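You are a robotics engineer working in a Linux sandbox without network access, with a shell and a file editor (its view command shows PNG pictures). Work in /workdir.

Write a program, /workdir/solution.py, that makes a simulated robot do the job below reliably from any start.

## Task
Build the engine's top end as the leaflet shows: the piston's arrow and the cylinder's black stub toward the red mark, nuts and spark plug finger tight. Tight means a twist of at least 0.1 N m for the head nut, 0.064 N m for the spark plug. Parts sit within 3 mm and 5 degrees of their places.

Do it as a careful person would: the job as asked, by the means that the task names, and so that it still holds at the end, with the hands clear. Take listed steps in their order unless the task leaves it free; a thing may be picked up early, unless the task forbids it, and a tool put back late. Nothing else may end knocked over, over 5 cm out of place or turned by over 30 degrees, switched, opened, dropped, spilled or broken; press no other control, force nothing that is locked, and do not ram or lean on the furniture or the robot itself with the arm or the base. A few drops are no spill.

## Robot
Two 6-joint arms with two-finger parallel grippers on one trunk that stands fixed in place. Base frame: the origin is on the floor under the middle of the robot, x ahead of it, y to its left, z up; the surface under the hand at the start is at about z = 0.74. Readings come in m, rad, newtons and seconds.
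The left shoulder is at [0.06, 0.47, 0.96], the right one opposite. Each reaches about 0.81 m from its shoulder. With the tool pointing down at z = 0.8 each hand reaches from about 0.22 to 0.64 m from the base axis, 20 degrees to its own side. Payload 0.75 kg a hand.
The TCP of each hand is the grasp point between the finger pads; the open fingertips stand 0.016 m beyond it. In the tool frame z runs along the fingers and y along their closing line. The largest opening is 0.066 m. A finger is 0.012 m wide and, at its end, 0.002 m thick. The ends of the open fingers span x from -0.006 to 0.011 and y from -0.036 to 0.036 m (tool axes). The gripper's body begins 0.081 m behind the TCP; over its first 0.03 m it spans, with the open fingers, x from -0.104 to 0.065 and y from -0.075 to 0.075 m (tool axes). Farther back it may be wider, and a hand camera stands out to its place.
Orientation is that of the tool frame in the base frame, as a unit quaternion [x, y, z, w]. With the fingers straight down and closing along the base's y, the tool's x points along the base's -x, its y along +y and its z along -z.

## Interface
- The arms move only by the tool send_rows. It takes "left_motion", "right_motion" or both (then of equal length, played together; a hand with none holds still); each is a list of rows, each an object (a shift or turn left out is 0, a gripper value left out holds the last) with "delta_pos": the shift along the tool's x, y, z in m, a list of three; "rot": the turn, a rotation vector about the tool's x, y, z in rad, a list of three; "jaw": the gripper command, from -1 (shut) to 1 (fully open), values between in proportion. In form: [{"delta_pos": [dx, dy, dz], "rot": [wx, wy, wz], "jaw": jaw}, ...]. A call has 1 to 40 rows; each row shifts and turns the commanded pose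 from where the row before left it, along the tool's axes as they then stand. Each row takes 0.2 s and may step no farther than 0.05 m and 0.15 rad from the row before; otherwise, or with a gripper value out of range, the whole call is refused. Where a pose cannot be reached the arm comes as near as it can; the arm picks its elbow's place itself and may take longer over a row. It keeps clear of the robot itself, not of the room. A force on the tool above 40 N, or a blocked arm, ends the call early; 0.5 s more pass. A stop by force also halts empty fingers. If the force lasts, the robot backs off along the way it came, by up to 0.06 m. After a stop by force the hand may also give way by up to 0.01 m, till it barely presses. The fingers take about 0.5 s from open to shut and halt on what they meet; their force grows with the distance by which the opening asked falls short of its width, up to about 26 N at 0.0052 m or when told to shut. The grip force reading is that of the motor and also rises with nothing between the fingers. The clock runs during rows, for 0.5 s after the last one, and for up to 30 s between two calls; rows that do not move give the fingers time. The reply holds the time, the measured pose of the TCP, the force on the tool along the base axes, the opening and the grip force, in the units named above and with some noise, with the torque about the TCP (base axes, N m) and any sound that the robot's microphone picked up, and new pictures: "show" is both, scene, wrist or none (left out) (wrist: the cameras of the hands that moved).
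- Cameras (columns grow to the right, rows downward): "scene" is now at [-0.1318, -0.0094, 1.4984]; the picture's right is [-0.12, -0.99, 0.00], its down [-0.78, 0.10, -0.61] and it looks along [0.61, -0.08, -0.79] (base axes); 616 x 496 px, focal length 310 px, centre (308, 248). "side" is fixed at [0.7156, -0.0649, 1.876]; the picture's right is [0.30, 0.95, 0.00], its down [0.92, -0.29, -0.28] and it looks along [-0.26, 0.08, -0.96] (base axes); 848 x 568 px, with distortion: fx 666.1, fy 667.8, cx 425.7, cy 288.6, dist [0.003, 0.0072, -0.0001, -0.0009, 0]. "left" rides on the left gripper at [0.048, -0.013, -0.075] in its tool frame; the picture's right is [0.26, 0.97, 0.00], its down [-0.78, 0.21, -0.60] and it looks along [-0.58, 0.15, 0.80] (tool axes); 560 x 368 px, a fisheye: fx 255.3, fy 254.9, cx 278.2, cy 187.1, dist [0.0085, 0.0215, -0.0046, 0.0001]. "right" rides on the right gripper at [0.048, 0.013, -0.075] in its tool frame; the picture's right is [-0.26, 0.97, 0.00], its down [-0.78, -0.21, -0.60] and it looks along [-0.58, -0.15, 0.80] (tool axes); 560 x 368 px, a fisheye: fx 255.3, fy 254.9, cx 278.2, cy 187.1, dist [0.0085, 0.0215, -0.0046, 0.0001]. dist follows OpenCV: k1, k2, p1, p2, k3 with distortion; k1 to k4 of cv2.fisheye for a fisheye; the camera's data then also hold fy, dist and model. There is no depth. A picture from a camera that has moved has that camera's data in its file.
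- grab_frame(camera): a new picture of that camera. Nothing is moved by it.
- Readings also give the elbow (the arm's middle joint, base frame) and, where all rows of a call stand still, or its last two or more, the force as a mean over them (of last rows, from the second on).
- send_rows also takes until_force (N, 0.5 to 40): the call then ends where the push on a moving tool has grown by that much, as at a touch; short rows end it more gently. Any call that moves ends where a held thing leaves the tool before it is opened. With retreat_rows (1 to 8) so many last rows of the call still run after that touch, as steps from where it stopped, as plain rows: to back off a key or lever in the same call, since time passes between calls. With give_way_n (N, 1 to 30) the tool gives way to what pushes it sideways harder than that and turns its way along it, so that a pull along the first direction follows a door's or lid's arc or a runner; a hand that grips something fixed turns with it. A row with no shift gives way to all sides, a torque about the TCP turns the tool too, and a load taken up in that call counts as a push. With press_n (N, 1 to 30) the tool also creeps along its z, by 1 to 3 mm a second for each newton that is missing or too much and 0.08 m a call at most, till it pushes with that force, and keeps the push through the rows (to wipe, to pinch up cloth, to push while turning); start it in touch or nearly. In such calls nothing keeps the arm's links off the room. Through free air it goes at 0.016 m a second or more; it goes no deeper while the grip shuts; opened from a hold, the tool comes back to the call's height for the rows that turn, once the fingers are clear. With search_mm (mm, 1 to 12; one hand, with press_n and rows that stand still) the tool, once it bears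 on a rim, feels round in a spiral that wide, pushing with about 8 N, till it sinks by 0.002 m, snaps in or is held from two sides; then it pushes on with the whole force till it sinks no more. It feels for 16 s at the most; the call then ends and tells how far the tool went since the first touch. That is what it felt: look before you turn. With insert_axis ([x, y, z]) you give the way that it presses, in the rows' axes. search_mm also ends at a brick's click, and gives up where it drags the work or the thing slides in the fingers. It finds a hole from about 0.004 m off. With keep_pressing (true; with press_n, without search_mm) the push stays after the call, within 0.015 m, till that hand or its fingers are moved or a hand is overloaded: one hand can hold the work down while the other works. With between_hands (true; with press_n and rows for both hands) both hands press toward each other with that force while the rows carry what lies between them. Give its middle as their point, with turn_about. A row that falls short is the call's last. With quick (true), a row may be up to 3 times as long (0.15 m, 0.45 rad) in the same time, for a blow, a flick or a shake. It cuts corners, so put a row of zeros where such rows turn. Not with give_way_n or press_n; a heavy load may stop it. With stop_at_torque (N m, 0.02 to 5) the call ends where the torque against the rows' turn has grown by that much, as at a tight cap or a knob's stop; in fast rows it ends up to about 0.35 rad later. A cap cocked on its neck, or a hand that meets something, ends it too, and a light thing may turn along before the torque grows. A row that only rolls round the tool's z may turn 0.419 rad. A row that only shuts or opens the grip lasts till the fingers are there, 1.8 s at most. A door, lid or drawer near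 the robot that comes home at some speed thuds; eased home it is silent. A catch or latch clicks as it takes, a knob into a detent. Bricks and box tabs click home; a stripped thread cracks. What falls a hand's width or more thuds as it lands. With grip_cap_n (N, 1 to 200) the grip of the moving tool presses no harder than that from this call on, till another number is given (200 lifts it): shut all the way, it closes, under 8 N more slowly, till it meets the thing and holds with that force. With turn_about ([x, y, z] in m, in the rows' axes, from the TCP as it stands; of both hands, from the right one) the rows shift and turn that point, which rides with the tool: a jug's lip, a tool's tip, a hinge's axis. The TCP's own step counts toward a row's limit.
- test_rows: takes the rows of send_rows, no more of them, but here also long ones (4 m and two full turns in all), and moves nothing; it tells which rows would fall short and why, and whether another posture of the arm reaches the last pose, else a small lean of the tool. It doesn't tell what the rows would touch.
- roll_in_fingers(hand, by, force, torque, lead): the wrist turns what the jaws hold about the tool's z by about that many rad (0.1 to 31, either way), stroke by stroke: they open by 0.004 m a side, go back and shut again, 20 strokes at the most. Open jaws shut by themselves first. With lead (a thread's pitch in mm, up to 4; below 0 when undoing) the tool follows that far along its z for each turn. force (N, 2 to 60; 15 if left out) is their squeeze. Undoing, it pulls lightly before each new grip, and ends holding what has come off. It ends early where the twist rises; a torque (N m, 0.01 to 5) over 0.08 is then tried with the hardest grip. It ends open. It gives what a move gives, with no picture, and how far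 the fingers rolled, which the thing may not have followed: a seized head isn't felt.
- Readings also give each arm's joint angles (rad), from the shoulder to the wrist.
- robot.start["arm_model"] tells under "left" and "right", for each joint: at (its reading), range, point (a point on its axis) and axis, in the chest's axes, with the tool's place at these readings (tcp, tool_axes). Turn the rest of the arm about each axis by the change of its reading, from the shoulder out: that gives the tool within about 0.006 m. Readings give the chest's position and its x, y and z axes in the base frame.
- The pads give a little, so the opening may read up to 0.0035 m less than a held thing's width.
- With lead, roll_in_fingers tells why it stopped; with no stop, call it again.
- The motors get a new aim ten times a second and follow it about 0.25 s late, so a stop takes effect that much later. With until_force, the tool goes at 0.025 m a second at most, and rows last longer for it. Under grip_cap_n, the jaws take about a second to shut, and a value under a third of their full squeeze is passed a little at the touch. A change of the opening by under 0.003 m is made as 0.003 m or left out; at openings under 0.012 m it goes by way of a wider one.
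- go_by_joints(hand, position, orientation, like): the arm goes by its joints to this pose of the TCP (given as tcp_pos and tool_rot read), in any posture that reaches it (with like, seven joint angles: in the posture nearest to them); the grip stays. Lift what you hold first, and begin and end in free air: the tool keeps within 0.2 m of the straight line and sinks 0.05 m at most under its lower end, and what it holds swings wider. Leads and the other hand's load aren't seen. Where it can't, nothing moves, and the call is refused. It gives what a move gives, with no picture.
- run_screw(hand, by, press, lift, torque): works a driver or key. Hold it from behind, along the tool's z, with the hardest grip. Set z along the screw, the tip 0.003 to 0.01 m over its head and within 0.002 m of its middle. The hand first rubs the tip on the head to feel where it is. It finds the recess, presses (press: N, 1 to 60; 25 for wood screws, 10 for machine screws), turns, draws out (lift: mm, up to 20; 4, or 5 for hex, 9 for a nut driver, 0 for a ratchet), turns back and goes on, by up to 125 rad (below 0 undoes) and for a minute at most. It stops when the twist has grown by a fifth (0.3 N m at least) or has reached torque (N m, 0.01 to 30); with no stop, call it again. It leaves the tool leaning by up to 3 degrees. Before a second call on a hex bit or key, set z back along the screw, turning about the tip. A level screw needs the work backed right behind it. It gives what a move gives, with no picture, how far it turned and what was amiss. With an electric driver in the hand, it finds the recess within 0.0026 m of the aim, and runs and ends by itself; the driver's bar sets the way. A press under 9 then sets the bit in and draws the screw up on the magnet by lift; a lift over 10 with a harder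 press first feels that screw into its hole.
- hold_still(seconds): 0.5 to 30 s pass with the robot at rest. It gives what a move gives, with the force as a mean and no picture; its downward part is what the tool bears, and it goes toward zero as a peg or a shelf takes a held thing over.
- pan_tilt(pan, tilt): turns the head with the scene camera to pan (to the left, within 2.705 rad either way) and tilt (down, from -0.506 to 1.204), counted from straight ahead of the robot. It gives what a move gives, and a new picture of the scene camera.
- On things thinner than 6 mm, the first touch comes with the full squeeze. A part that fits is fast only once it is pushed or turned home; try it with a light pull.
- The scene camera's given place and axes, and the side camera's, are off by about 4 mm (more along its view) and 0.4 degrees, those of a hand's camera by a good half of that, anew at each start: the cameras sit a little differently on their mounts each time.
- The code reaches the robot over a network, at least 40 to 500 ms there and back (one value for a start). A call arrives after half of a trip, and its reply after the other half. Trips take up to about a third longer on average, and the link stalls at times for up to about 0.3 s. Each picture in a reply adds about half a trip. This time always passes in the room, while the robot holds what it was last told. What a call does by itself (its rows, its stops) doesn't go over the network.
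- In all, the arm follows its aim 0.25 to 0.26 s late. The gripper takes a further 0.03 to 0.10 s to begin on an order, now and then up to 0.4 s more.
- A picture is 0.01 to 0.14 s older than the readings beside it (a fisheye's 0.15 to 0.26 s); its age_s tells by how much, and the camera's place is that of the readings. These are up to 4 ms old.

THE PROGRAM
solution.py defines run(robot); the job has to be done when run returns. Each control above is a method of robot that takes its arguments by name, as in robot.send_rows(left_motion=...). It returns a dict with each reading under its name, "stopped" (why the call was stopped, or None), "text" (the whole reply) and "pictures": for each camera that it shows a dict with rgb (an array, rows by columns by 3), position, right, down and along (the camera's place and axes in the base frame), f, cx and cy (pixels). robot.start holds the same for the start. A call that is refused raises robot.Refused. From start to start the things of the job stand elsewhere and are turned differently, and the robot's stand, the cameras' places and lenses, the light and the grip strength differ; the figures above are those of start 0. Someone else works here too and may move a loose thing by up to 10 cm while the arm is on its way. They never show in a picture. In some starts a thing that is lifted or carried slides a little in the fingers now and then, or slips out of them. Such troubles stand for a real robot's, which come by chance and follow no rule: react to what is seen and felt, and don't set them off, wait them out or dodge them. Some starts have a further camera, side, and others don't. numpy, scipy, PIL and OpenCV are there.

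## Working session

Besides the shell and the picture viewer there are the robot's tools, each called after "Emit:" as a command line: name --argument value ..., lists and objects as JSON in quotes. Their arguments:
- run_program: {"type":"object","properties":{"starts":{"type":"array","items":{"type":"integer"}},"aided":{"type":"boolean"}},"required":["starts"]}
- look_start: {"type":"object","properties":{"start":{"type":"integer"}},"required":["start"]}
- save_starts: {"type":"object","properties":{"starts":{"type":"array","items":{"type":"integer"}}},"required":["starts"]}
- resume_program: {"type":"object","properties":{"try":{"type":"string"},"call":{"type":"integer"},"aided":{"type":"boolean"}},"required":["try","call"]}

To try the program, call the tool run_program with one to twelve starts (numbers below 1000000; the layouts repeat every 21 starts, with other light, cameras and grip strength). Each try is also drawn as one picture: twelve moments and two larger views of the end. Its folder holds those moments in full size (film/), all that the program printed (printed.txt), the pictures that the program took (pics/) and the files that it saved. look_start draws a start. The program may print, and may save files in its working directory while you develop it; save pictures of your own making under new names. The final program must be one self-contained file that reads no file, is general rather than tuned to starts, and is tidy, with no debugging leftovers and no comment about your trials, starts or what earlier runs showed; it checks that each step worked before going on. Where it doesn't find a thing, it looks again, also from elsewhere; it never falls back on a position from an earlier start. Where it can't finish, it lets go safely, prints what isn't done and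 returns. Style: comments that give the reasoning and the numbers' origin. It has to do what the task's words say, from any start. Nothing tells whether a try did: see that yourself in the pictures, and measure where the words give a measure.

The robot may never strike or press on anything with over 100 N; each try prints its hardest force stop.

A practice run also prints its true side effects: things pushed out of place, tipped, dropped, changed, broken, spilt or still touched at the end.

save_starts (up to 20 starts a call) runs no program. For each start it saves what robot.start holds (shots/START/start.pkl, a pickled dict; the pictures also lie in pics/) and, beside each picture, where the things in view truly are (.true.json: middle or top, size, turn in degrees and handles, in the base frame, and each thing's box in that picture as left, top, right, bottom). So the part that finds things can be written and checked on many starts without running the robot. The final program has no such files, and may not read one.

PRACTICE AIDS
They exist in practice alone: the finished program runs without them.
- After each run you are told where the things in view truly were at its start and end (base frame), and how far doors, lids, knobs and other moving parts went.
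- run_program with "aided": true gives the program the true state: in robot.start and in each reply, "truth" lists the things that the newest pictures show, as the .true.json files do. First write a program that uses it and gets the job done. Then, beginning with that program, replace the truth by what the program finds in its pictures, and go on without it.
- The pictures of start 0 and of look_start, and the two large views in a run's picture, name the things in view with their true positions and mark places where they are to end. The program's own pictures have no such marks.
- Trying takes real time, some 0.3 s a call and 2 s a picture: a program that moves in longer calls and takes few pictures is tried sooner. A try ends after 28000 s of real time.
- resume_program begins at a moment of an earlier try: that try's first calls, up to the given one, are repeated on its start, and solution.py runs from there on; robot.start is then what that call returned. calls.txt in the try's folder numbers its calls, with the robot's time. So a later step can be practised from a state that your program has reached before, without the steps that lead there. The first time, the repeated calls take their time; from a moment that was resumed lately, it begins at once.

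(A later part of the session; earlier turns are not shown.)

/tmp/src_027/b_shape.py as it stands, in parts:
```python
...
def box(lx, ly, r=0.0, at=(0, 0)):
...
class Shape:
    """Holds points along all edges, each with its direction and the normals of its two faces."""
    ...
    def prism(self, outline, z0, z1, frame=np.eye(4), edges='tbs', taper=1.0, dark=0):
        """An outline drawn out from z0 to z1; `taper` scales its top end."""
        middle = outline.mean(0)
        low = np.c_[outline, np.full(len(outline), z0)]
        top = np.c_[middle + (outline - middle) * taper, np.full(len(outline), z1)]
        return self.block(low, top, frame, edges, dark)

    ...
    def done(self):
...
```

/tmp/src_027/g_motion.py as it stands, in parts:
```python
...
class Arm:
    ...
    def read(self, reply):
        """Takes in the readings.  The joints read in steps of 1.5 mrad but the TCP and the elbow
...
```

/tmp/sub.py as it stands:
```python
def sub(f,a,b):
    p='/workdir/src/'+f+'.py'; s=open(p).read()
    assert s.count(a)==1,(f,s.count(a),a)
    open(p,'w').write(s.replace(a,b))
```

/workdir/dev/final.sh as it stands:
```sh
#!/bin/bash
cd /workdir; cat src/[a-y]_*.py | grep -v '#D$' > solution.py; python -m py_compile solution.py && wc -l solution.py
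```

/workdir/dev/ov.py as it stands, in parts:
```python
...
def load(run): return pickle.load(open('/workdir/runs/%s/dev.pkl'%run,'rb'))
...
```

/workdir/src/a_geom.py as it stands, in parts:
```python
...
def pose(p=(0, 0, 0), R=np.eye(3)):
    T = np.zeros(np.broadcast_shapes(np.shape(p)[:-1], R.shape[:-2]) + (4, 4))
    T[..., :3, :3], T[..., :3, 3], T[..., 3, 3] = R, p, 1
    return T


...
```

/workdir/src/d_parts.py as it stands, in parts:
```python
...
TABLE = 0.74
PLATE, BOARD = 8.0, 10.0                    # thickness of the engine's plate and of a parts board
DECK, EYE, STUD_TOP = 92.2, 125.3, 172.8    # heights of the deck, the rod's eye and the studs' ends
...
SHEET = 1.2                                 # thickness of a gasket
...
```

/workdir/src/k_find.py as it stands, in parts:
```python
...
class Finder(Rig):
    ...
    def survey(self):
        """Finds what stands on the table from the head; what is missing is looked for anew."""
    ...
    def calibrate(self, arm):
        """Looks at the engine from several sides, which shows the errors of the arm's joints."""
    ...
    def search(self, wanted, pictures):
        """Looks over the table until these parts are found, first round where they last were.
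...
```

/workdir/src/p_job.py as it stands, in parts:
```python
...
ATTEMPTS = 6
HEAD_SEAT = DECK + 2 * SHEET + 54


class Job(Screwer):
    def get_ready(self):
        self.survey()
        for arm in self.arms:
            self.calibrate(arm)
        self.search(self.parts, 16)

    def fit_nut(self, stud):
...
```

Emit:
run_program --starts '[1002,1005,1001]' --aided true

```text
start 1002: the program ran to its end; ended at 411 s after 156 calls; force stops 0; side effects: none; picture: runs/033_start1002/film.png
truly, at the start (base frame, m): piston middle [0.398, -0.124, 0.765], turned -2.0 degrees; wrist pin middle [0.487, 0.119, 0.766], turned -93.0 degrees; green base gasket middle [0.491, 0.239, 0.763], turned -93.0 degrees; finned cylinder middle [0.323, 0.124, 0.767], turned 128.0 degrees; copper head gasket middle [0.386, -0.26, 0.763], turned -94.0 degrees; cylinder head middle [0.396, -0.356, 0.761], turned -90.0 degrees; head nut middle [0.464, -0.423, 0.758], turned 176.0 degrees; head nut middle [0.598, -0.351, 0.748], turned 22.0 degrees; head nut middle [0.456, -0.476, 0.748], turned -75.0 degrees; head nut middle [0.6, -0.244, 0.748], turned -148.0 degrees; spark plug middle [0.342, -0.519, 0.748], turned 135.0 degrees; head parts board middle [0.437, -0.324, 0.753], turned -94.0 degrees; folded blue t-shirt middle [0.48, 0.754, 0.769], turned -89.0 degrees; folded blue t-shirt middle [0.488, 0.745, 0.749], turned -91.0 degrees; piston parts board middle [0.542, 0.175, 0.752], turned -93.0 degrees
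truly, at the end (base frame, m): piston middle [0.398, -0.124, 0.765], turned -2.0 degrees; wrist pin middle [0.487, 0.119, 0.766], turned -93.0 degrees; green base gasket middle [0.464, -0.096, 0.833], turned -90.0 degrees; finned cylinder middle [0.323, 0.124, 0.767], turned 128.0 degrees; copper head gasket middle [0.386, -0.26, 0.763], turned -94.0 degrees; cylinder head middle [0.396, -0.356, 0.761], turned -90.0 degrees; head nut middle [0.464, -0.423, 0.758], turned 176.0 degrees; head nut middle [0.598, -0.351, 0.748], turned 22.0 degrees; head nut middle [0.456, -0.476, 0.748], turned -75.0 degrees; head nut middle [0.6, -0.244, 0.748], turned -148.0 degrees; spark plug middle [0.342, -0.519, 0.748], turned 135.0 degrees; head parts board middle [0.437, -0.324, 0.753], turned -94.0 degrees; piston parts board middle [0.542, 0.175, 0.752], turned -93.0 degrees; folded blue t-shirt middle [0.48, 0.754, 0.769], turned -89.0 degrees; folded blue t-shirt middle [0.488, 0.745, 0.749], turned -91.0 degrees
mode 1
trouble: the base gasket doesn't go in
trouble: provoked stick
 156  411 END cpu 56.23

start 1005: the program ran to its end; ended at 441 s after 163 calls; force stops 0; side effects: none; picture: runs/033_start1005/film.png
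truly, at the start (base frame, m): piston middle [0.324, 0.043, 0.757], turned -50.0 degrees; wrist pin middle [0.364, 0.185, 0.766], turned -102.0 degrees; green base gasket middle [0.385, 0.303, 0.763], turned -102.0 degrees; finned cylinder middle [0.497, 0.25, 0.777], turned -155.0 degrees; copper head gasket middle [0.488, -0.269, 0.763], turned -92.0 degrees; cylinder head middle [0.585, -0.085, 0.751], turned -82.0 degrees; head nut middle [0.591, -0.299, 0.758], turned 57.0 degrees; head nut middle [0.488, -0.176, 0.748], turned -124.0 degrees; head nut middle [0.334, -0.511, 0.748], turned -27.0 degrees; head nut middle [0.638, -0.358, 0.758], turned 60.0 degrees; spark plug middle [0.588, -0.234, 0.758], turned 172.0 degrees; piston parts board middle [0.427, 0.233, 0.752], turned -102.0 degrees
truly, at the end (base frame, m): piston middle [0.324, 0.043, 0.757], turned -50.0 degrees; wrist pin middle [0.364, 0.185, 0.766], turned -102.0 degrees; green base gasket middle [0.462, -0.045, 0.833], turned 90.0 degrees; finned cylinder middle [0.497, 0.25, 0.777], turned -155.0 degrees; copper head gasket middle [0.488, -0.269, 0.763], turned -92.0 degrees; cylinder head middle [0.585, -0.085, 0.751], turned -82.0 degrees; head nut middle [0.591, -0.299, 0.758], turned 57.0 degrees; head nut middle [0.488, -0.176, 0.748], turned -124.0 degrees; head nut middle [0.334, -0.511, 0.748], turned -27.0 degrees; head nut middle [0.638, -0.358, 0.758], turned 60.0 degrees; spark plug middle [0.588, -0.234, 0.758], turned 172.0 degrees; piston parts board middle [0.427, 0.233, 0.752], turned -102.0 degrees; head parts board middle [0.54, -0.331, 0.753], turned -92.0 degrees
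mode 0
trouble: the base gasket doesn't go in
trouble: provoked stick
 163  441 END cpu 58.07

start 1001: the program ran to its end; ended at 554 s after 169 calls; force stops 0; side effects: none; picture: runs/033_start1001/film.png
truly, at the start (base frame, m): piston middle [0.466, 0.087, 0.767], turned 84.0 degrees; wrist pin middle [0.379, 0.123, 0.766], turned -84.0 degrees; green base gasket middle [0.363, 0.242, 0.763], turned -84.0 degrees; finned cylinder middle [0.315, -0.02, 0.767], turned -106.0 degrees; copper head gasket middle [0.367, -0.342, 0.763], turned -75.0 degrees; cylinder head middle [0.521, -0.316, 0.761], turned -128.0 degrees; head nut middle [0.308, -0.131, 0.748], turned 76.0 degrees; head nut middle [0.365, -0.42, 0.758], turned 176.0 degrees; head nut middle [0.322, -0.194, 0.748], turned 76.0 degrees; head nut middle [0.413, -0.527, 0.748], turned 18.0 degrees; spark plug middle [0.349, -0.12, 0.748], turned 88.0 degrees; piston parts board middle [0.424, 0.188, 0.752], turned -84.0 degrees; head parts board middle [0.436, -0.386, 0.753], turned -75.0 degrees
truly, at the end (base frame, m): piston middle [0.466, 0.087, 0.767], turned 84.0 degrees; wrist pin middle [0.379, 0.123, 0.766], turned -84.0 degrees; green base gasket middle [0.463, -0.095, 0.833], turned 91.0 degrees; finned cylinder middle [0.314, -0.026, 0.767], turned -113.0 degrees; copper head gasket middle [0.367, -0.342, 0.763], turned -75.0 degrees; cylinder head middle [0.521, -0.316, 0.761], turned -128.0 degrees; head nut middle [0.308, -0.131, 0.748], turned 76.0 degrees; head nut middle [0.365, -0.42, 0.758], turned 176.0 degrees; head nut middle [0.322, -0.194, 0.748], turned 76.0 degrees; head nut middle [0.413, -0.527, 0.748], turned 18.0 degrees; spark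 plug middle [0.349, -0.12, 0.748], turned 88.0 degrees; head parts board middle [0.436, -0.386, 0.753], turned -75.0 degrees; piston parts board middle [0.424, 0.188, 0.752], turned -84.0 degrees; folded blue t-shirt middle [0.48, 0.754, 0.769], turned -89.0 degrees; folded blue t-shirt middle [0.488, 0.745, 0.749], turned -91.0 degrees
mode 1
trouble: the base gasket doesn't go in
trouble: provoked stick
 169  553 END cpu 67.23
```

```bash
cd /workdir; for s in 1002 1001; do sed -n '/bring base/,$p' runs/033_start$s/notes.txt | grep -v "fit \|settle\|  hold\|align" | cut -c1-170; done; grep "grip base\|hand over\|plan base" runs/033_start1001/notes.txt | cut -c1-220; grep -n "cylinder" runs/033_start1001/notes.txt | cut -c1-150 | head -20
```

```text
  73  182 bring base gasket 2.562
  86  221 enter base gasket (0, 0) short 7.623 [1.0 -1.1 -0.4 -0.2 -0.8 -0.4] TRUE [ -3.   0. 173.] yaw -87.0/93 tilt 1/1 est-true [ 2.  -2.4  0.1]
  97  253 enter base gasket (0, 0) short 8.754 [0.2 -1.2 0.8 -0.2 -1.0 -0.3] TRUE [ -2.   0. 173.] yaw -87.0/93 tilt 0/1 est-true [ 2.4 -2.1  1.2]
 103  270 enter base gasket (0, 0.9) short 8.318 [2.4 -2.7 0.3 -0.3 -1.0 -0.3] TRUE [ -4.   2. 174.] yaw -87.0/93 tilt 0/1 est-true [ 1.8 -1.9 -0.2]
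 108  283 enter base gasket (0, -0.9) short 7.925 [1.4 -0.5 -0.1 -0.2 -0.6 -0.3] TRUE [ -3.  -1. 173.] yaw -87.0/93 tilt 1/1 est-true [ 2.7 -2.1  0.4]
 122  325 enter base gasket (0.9, 0) short 9.287 [-0.0 -1.5 1.3 -0.3 -0.9 -0.5] TRUE [ -3.   0. 174.] yaw -88.0/93 tilt 0/1 est-true [ 2.8 -2.4  0.8]
 128  340 enter base gasket (-0.9, 0) short 8.427 [0.0 -1.3 0.4 -0.1 -0.8 -0.4] TRUE [ -2.  -0. 174.] yaw -87.0/93 tilt 0/1 est-true [ 2.7 -2.4 -0. ]
 129  343 TROUBLE Trouble("the base gasket doesn't go in") []
 131  346 bring base gasket 3.015
 141  372 enter base gasket (0, 0) short 0.7516 [0.0 -0.2 -7.2 -0.2 -0.7 -0.2] TRUE [ -3.  -2. 166.] yaw -90.0/90 tilt 0/1 est-true [ 2.5 -2.5  0.3]
 142  376 advance F 0 0 0 [0.1 0.5 0.3 -0.0 -0.1 -0.1]
 146  382 TROUBLE Trouble('provoked stick') []
 149  391   on engine 149_right base gasket [-1.    -1.    -0.416 -0.309 -1.    -1.    -1.   ] [ 37.155   0.382 138.771]
 151  397   on engine 151_right base gasket [-1.    -1.    -0.466 -0.439 -1.    -1.    -1.   ] [ -2.287 -33.305 135.666]
 153  403   on engine 153_right base gasket [-0.282 -0.265 -0.274 -0.099 -1.    -1.    -1.   ] [  3.109   2.11  122.861]
 154  406   colour 154_right 79 0.9977869
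 154  406   colour 154_left 0 0
 155  407 placed [1.7 0.9 2.1 -0.4 4.1 179.5] TRUE [-2. -2. 93.] yaw -90.0/90 tilt 0/3 est-true [ 3.4 -4.   2.1]
 155  407 SNAP s2
 156  411 END cpu 56.23
  65  196 bring base gasket 0.9136
  80  251 enter base gasket (0, 0) short 7.145 [-1.4 0.7 -0.9 0.0 0.7 -0.2] TRUE [ -3.  -0. 173.] yaw 93.0/-88 tilt 1/1 est-true [ 2.1 -1.4 -0.4]
  86  270 enter base gasket (0, 0) short 7.625 [-0.9 1.3 -0.4 0.3 0.7 -0.0] TRUE [ -3.   1. 173.] yaw 93.0/-87 tilt 1/1 est-true [ 1.7 -1.8  0.1]
  91  282 enter base gasket (0, 0.9) short 8.462 [-0.8 1.8 0.5 0.1 -0.6 0.5] TRUE [ -4.   1. 173.] yaw 93.0/-87 tilt 0/1 est-true [ 2.3 -3.   0.9]
  98  308 enter base gasket (0, -0.9) short 4.16 [-0.5 0.5 -3.8 0.5 0.1 0.2] TRUE [ -3.  -0. 173.] yaw 93.0/-87 tilt 1/1 est-true [ 2.  -2.3 -3.4]
 111  353 enter base gasket (0.9, 0) short 5.189 [-1.2 0.5 -2.8 -0.1 0.7 -0.2] TRUE [ -3.  -0. 173.] yaw 93.0/-88 tilt 2/1 est-true [ 2.1 -1.7 -2.3]
 133  432 enter base gasket (-0.9, 0) short 6.802 [0.0 1.2 -1.2 0.4 0.8 -0.6] TRUE [ -3.   1. 173.] yaw 93.0/-88 tilt 1/1 est-true [ 1.9 -2.9 -0.7]
 134  434 TROUBLE Trouble("the base gasket doesn't go in") []
 136  438 bring base gasket 3.543
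 154  502 enter base gasket (0, 0) short 0.5351 [0.4 0.8 -7.5 0.4 0.6 -0.2] TRUE [ -3.  -1. 165.] yaw 90.0/-91 tilt 0/1 est-true [ 2.2 -3.3  1.1]
 155  507 advance F 0 0 0 [-0.0 -0.4 -0.8 -0.1 0.2 -0.1]
 159  516 TROUBLE Trouble('provoked stick') []
 162  527   on engine 162_right base gasket [-1.    -0.42  -0.34  -0.369 -1.    -1.    -1.   ] [  0.924 -30.12  156.787]
 164  534   on engine 164_right base gasket [-0.428 -0.443 -1.    -1.    -1.    -1.   ] [ 55.121   2.702 176.753]
 166  543   on engine 166_right base gasket [-0.264 -0.281 -0.213 -0.21  -1.    -1.    -1.   ] [  1.057   0.258 141.767]
 167  546   colour 167_right 82 0.9982084
 167  546   colour 167_left 0 0
 168  549 placed [1.7 0.5 3.8 4.3 3.4 -0.1] TRUE [-3. -3. 93.] yaw 91.0/-90 tilt 0/6 est-true [ 3.1 -4.7  3.7]
 168  549 SNAP s2
 169  553 END cpu 67.23
  34  111 plan base gasket direct inf 0.5083 [0.2, inf] -> 2.029 left False TRUE [-339. -104.   23.] yaw -84.0/96 tilt 0/0 est-true [ 3.1 -1.5  0. ]
  47  150 grip base gasket left at[-22.  -0.  -3.] az180 p-35 width 0.0573 off [0.1 -0.3 1.6 -0.1 0.2 0.3] [0.5 -0.2 2.3 -0.1 0.4 0.1] TRUE [-339. -104.   23.] yaw -84.0/96 tilt 0/0 est-true [ 3.3 -1.7  0.1]
  50  156 hand over 1.153
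  62  191 grip base gasket right at[-2.  0. -3.] az0 p-30 width 0.0573 off [-0.0 0.2 0.8 -0.1 -0.3 -0.0] [-0.2 0.2 1.3 -0.2 -0.2 -0.0] TRUE [ -60. -168.  238.] yaw 90.0/-90 tilt 1/1 est-true [ 1.5 -0.8  1.1]
50:  29   96   spotted 029_right cylinder 0.87 TRUE [ -70. -152.   27.] yaw -113.0/-113 tilt 0/0 est-true [3.7 3.9 1.4]
```

```bash
cd /workdir; cat > /tmp/chk.py <<'E'
import pickle,sys,numpy as np
D=pickle.load(open('/workdir/runs/%s/dev.pkl'%sys.argv[1],'rb'))
last=None
for f in D['fits']:
    c=[t for t in (f['truth'] or []) if t['name']=='finned cylinder']
    if c:
        k=(tuple(np.round(c[0]['centre'],3)),c[0]['yaw'])
        if k!=last: print(f['pic'],k); last=k
for s in D['sends'][:32]: print(s['call'],s['side'],s['rows'],np.round(s['T'][:3,3],3),np.round(s['T'][:3,2],2))
E
python /tmp/chk.py 033_start1001
```

```text
003_scene ((np.float64(0.315), np.float64(-0.02), np.float64(0.767)), -106.0)
009_left ((np.float64(0.314), np.float64(-0.026), np.float64(0.767)), -113.0)
1 left 10 [0.359 0.424 1.021] [ 0.3  -0.02 -0.95]
2 right 7 [ 0.357 -0.426  1.02 ] [ 0.29  0.   -0.96]
4 left 13 [0.354 0.005 0.973] [ 0.2  -0.26 -0.94]
5 left 1 [0.354 0.004 0.973] [ 0.2  -0.27 -0.94]
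6 left 11 [0.472 0.043 0.866] [-0.13 -0.75 -0.65]
7 left 1 [0.472 0.043 0.865] [-0.13 -0.75 -0.65]
8 left 21 [ 0.329 -0.053  0.867] [ 0.69 -0.32 -0.65]
9 left 1 [ 0.329 -0.053  0.867] [ 0.69 -0.32 -0.65]
10 left 19 [0.467 0.004 0.898] [-0.09 -0.49 -0.87]
11 left 1 [0.467 0.004 0.899] [-0.09 -0.49 -0.87]
12 left 15 [0.362 0.422 1.021] [ 0.3  -0.01 -0.95]
13 right 9 [ 0.355 -0.164  1.004] [ 0.13  0.11 -0.99]
14 right 1 [ 0.355 -0.164  1.004] [ 0.13  0.11 -0.99]
15 right 12 [ 0.506 -0.221  0.919] [-0.24  0.44 -0.87]
16 right 1 [ 0.506 -0.221  0.919] [-0.24  0.44 -0.87]
17 right 16 [ 0.482 -0.119  0.981] [ 0.34 -0.02 -0.94]
18 right 1 [ 0.482 -0.119  0.981] [ 0.34 -0.02 -0.94]
19 right 29 [ 0.384 -0.028  0.911] [ 0.43 -0.27 -0.86]
20 right 1 [ 0.384 -0.027  0.911] [ 0.43 -0.27 -0.86]
21 right 15 [ 0.36  -0.421  1.023] [ 0.31  0.02 -0.95]
22 right 7 [ 0.501 -0.3    0.939] [-0.15  0.09 -0.98]
23 right 1 [ 0.501 -0.3    0.94 ] [-0.15  0.09 -0.98]
24 right 12 [0.36  0.019 0.936] [ 0.26  0.02 -0.96]
25 right 1 [0.36  0.02  0.936] [ 0.27  0.02 -0.96]
26 right 16 [ 0.57  -0.3    0.934] [-0.07 -0.15 -0.99]
27 right 1 [ 0.57  -0.3    0.934] [-0.07 -0.15 -0.99]
28 right 18 [0.296 0.021 0.94 ] [ 0.26  0.06 -0.96]
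29 right 1 [0.296 0.021 0.939] [ 0.26  0.06 -0.96]
30 right 15 [ 0.358 -0.423  1.02 ] [ 0.29 -0.   -0.96]
31 left 8 [0.341 0.257 0.833] [ 0. -0. -1.]
32 left 1 [0.341 0.256 0.833] [ 0. -0. -1.]
33 left 15 [0.354 0.187 0.818] [ 0.14  0.32 -0.94]
```

```bash
cd /workdir; cat > /tmp/e3.py <<'E'
exec(open('/tmp/sub.py').read())
sub('p_job','''HEAD_SEAT = DECK + 2 * SHEET + 54
''','''HEAD_SEAT = DECK + 2 * SHEET + 54
# Where parts may be: all over the table, as high as the cylinder stands on a board.
CLUTTER = Shape().prism(box(800, 1400, at=(580, 0)), 0, BOARD + 54, edges='').done()
''')
sub('p_job','''        self.survey()
        for arm in self.arms:
            self.calibrate(arm)
        self.search(self.parts, 16)
''','''        """Until the parts are found, the arms keep above all the places where one might be."""
        self.survey()
        self.room.append((CLUTTER, pose(TABLE * Z)))
        try:
            for arm in self.arms:
                self.calibrate(arm)
            self.search(self.parts, 16)
        finally:
            self.room.pop()
''')
E
python /tmp/e3.py; grep -n "^BOARD\|BOARD =\|BOARD," src/d_parts.py | head -3; sed -n '/def distance/,/^    def [a-z]*(/p' src/b_shape.py | head -40; dev/build.sh 2; awk 'length>110 && !/#D$/' src/*.py
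```

```text
9:PLATE, BOARD = 8.0, 10.0                    # thickness of the engine's plate and of a parts board
107:    s = Shape().prism(box(230, 210), 0, BOARD, edges='t')
109:        s.prism(box(12, 36, at=np.add(GASKET_REST, (x, 0))), BOARD, 22, edges='')
    def distance(self, points, limit):
        """Distance of points from the shape, up to a limit.  It comes out too small beside the
        shape's edges, which errs to safety."""
        found = np.full(len(points), limit)
        for normals, offsets, corners in self.solids:
            from_box = np.maximum(corners.min(0) - points, points - corners.max(0)).max(1)
            near = np.flatnonzero(from_box < found)
            from_faces = (points[near] @ normals.T - offsets).max(1)
            found[near] = np.minimum(found[near], np.maximum(from_faces, from_box[near]))
        return found
2952 solution.py
```

Emit:
run_program --starts '[1001,1006]' --aided true

```text
start 1001: the program ran to its end; ended at 278 s after 91 calls; force stops 0; side effects: none; picture: runs/034_start1001/film.png
truly, at the start (base frame, m): piston middle [0.466, 0.087, 0.767], turned 84.0 degrees; wrist pin middle [0.379, 0.123, 0.766], turned -84.0 degrees; green base gasket middle [0.363, 0.242, 0.763], turned -84.0 degrees; finned cylinder middle [0.315, -0.02, 0.767], turned -106.0 degrees; copper head gasket middle [0.367, -0.342, 0.763], turned -75.0 degrees; cylinder head middle [0.521, -0.316, 0.761], turned -128.0 degrees; head nut middle [0.308, -0.131, 0.748], turned 76.0 degrees; head nut middle [0.365, -0.42, 0.758], turned 176.0 degrees; head nut middle [0.322, -0.194, 0.748], turned 76.0 degrees; head nut middle [0.413, -0.527, 0.748], turned 18.0 degrees; spark plug middle [0.349, -0.12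, 0.748], turned 88.0 degrees; piston parts board middle [0.424, 0.188, 0.752], turned -84.0 degrees; head parts board middle [0.436, -0.386, 0.753], turned -75.0 degrees
truly, at the end (base frame, m): piston middle [0.466, 0.087, 0.767], turned 84.0 degrees; wrist pin middle [0.379, 0.123, 0.766], turned -84.0 degrees; green base gasket middle [0.464, -0.095, 0.833], turned 90.0 degrees; finned cylinder middle [0.315, -0.02, 0.767], turned -106.0 degrees; copper head gasket middle [0.367, -0.342, 0.763], turned -75.0 degrees; cylinder head middle [0.521, -0.316, 0.761], turned -128.0 degrees; head nut middle [0.308, -0.131, 0.748], turned 76.0 degrees; head nut middle [0.365, -0.42, 0.758], turned 176.0 degrees; head nut middle [0.322, -0.194, 0.748], turned 76.0 degrees; head nut middle [0.413, -0.527, 0.748], turned 18.0 degrees; spark plug middle [0.349, -0.12, 0.748], turned 88.0 degrees; head parts board middle [0.436, -0.386, 0.753], turned -75.0 degrees; piston parts board middle [0.424, 0.188, 0.752], turned -84.0 degrees; folded blue t-shirt middle [0.48, 0.754, 0.769], turned -89.0 degrees; folded blue t-shirt middle [0.488, 0.745, 0.749], turned -91.0 degrees
  91  278 END cpu 30.76

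start 1006: the program ran to its end; ended at 244 s after 91 calls; force stops 1, the hardest at 40 N; side effects: none; picture: runs/034_start1006/film.png
truly, at the start (base frame, m): piston middle [0.448, 0.084, 0.757], turned -95.0 degrees; wrist pin middle [0.468, 0.165, 0.766], turned -79.0 degrees; green base gasket middle [0.443, 0.283, 0.763], turned -79.0 degrees; finned cylinder middle [0.303, 0.193, 0.767], turned 94.0 degrees; copper head gasket middle [0.532, -0.242, 0.763], turned -104.0 degrees; cylinder head middle [0.671, -0.214, 0.76], turned -5.0 degrees; head nut middle [0.633, -0.371, 0.758], turned 135.0 degrees; head nut middle [0.665, -0.327, 0.758], turned 149.0 degrees; head nut middle [0.408, -0.262, 0.748], turned -31.0 degrees; head nut middle [0.609, -0.3, 0.758], turned -114.0 degrees; spark plug middle [0.288, -0.288, 0.748], turned -162.0 degrees; head parts board middle [0.571, -0.314, 0.753], turned -104.0 degrees; piston parts board middle [0.508, 0.234, 0.752], turned -79.0 degrees
truly, at the end (base frame, m): piston middle [0.448, 0.084, 0.757], turned -95.0 degrees; wrist pin middle [0.468, 0.165, 0.766], turned -79.0 degrees; green base gasket middle [0.463, -0.045, 0.833], turned -90.0 degrees; finned cylinder middle [0.303, 0.193, 0.767], turned 94.0 degrees; copper head gasket middle [0.532, -0.242, 0.763], turned -104.0 degrees; cylinder head middle [0.671, -0.214, 0.76], turned -5.0 degrees; head nut middle [0.633, -0.371, 0.758], turned 135.0 degrees; head nut middle [0.665, -0.327, 0.758], turned 149.0 degrees; head nut middle [0.408, -0.262, 0.748], turned -31.0 degrees; head nut middle [0.609, -0.3, 0.758], turned -114.0 degrees; spark plug middle [0.288, -0.288, 0.748], turned -162.0 degrees; head parts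 board middle [0.571, -0.314, 0.753], turned -104.0 degrees; piston parts board middle [0.508, 0.234, 0.752], turned -79.0 degrees
  91  244 END cpu 32.69
```

```bash
cd /workdir; grep -B4 -A4 "STOPPED" runs/034_start1006/notes.txt | cut -c1-220; grep -H "route fails" runs/034_*/notes.txt | cut -c1-100; dev/final.sh; cp solution.py /tmp/final_v2.py; awk 'length>110' solution.py; grep -n "note(\|DEV\|traceback" solution.py; python -m pyflakes solution.py 2>&1 | head; diff /tmp/final_v1.py solution.py | grep -c '^[<>]'
```

```text
   5   16   fit 005_left engine 0.70 n408 s1.6  [-11.0 3.1 -16.2 -0.1 2.8 -1.7]
   7   20   fit 007_left engine 0.66 n495 s1.2  [1.8 -1.8 0.8 -0.5 0.4 -0.1]
   9   26   fit 009_left engine 0.72 n534 s1.6  [-1.3 0.0 -0.8 -0.3 0.0 0.2]
  11   34   fit 011_left engine 0.80 n438 s1.4  [0.0 -0.7 0.3 -0.3 -0.1 0.0]
  12   35 STOPPED stopped in row 4 (left hand): the force on the tool passed its limit a [-18.0, 29.7, -7.4] [3.3, -0.6, 1.7]
  16   51   fit 016_right engine 0.75 n426 s1.3  [-2.3 -13.7 -12.7 -2.5 0.5 -0.0]
  18   56   fit 018_right engine 0.70 n556 s1.9  [-3.3 1.2 1.8 -0.1 0.4 0.1]
  20   64   fit 020_right engine 0.76 n474 s1.2  [0.6 -0.2 0.7 -0.0 0.1 0.0]
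  22   69   fit 022_right engine 0.69 n590 s2.0  [-0.0 0.4 -0.8 -0.1 0.3 0.1]
runs/034_start1001/notes.txt:  90  273 route fails at 0.025 right [[ 0.531  0.508  1.516  0.575  0.9
2741 solution.py
python3.13: No module named pyflakes
79
```

```bash
cd /workdir; python /tmp/chk.py 034_start1006 | sed -n 1,16p; grep "fixture" runs/034_start1006/notes.txt | cut -c1-140; python - <<'E'
import pickle,numpy as np
D=pickle.load(open('/workdir/runs/034_start1006/dev.pkl','rb'))
for s in D['sends'][9:13]: print(s['call'],np.round(s['q0'],2),np.round(s['q'],2),np.round(s['aim'],2),s['reply']['left_contact_force'],s['reply']['left_elbow'])
E
```

```text
003_scene ((np.float64(0.303), np.float64(0.193), np.float64(0.767)), 94.0)
1 left 11 [0.358 0.424 1.021] [ 0.3  -0.02 -0.95]
2 right 4 [ 0.36  -0.423  1.02 ] [ 0.3   0.   -0.95]
4 left 12 [0.344 0.063 0.978] [ 0.21 -0.26 -0.94]
5 left 1 [0.344 0.062 0.978] [ 0.21 -0.26 -0.94]
6 left 11 [0.494 0.086 0.901] [-0.24 -0.6  -0.76]
7 left 1 [0.494 0.086 0.901] [-0.24 -0.6  -0.76]
8 left 19 [ 0.332 -0.048  0.92 ] [ 0.5  -0.06 -0.87]
9 left 1 [ 0.332 -0.048  0.921] [ 0.5  -0.06 -0.87]
10 left 27 [ 0.446 -0.027  0.967] [ 0.49 -0.06 -0.87]
11 left 1 [ 0.446 -0.027  0.967] [ 0.49 -0.06 -0.87]
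12 left 26 [ 0.455 -0.012  0.97 ] [ 0.48 -0.05 -0.87]
14 left 57 [0.36  0.421 1.019] [ 0.3  -0.02 -0.95]
15 right 10 [ 0.359 -0.123  1.   ] [ 0.11  0.11 -0.99]
16 right 1 [ 0.359 -0.123  1.   ] [ 0.11  0.11 -0.99]
17 right 11 [ 0.488 -0.18   0.896] [-0.18  0.62 -0.77]
   3    4 fixture 60 0.7555 160 [ 0.459 -0.043  0.74 ] -90.2 2
   3    4 fixture 2080 0.7371 128 [0.67  0.232 0.74 ] 5.515 2
   3    4 fixture 60 0.8385 71 [0.499 0.234 0.74 ] -79.56 2
   3    4 fixture 60 0.7674 73 [ 0.564 -0.31   0.74 ] -103.4 2
11 [-1.03  0.86  0.62  0.44  1.37  2.22] [-1.03  0.86  0.62  0.44  1.37  2.22] [-1.03  0.87  0.61  0.43  1.37  2.22] [-16.6, 27.6, -6.2] [0.1958, 0.2422, 1.111]
12 [-1.03  0.86  0.62  0.44  1.37  2.22] [-1.    0.82  0.67  0.42  1.36  2.14] [-1.    0.82  0.67  0.42  1.36  2.14] [-18.0, 29.7, -7.4] [0.1999, 0.2511, 1.1208]
14 [-1.    0.82  0.67  0.42  1.36  2.14] [-0.19 -0.35  2.1   0.06  1.12 -0.19] [-0.19 -0.37  2.1   0.08  1.13 -0.2 ] [14.2, -3.5, 4.9] [0.0131, 0.479, 1.2619]
15 [ 0.19 -0.38  2.1  -0.06  1.1   0.21] [ 0.87  0.23  1.45 -0.01  1.28  0.06] [ 0.86  0.23  1.44 -0.    1.28  0.05] [11.8, -2.2, 4.5] [0.0121, 0.4791, 1.2621]
```

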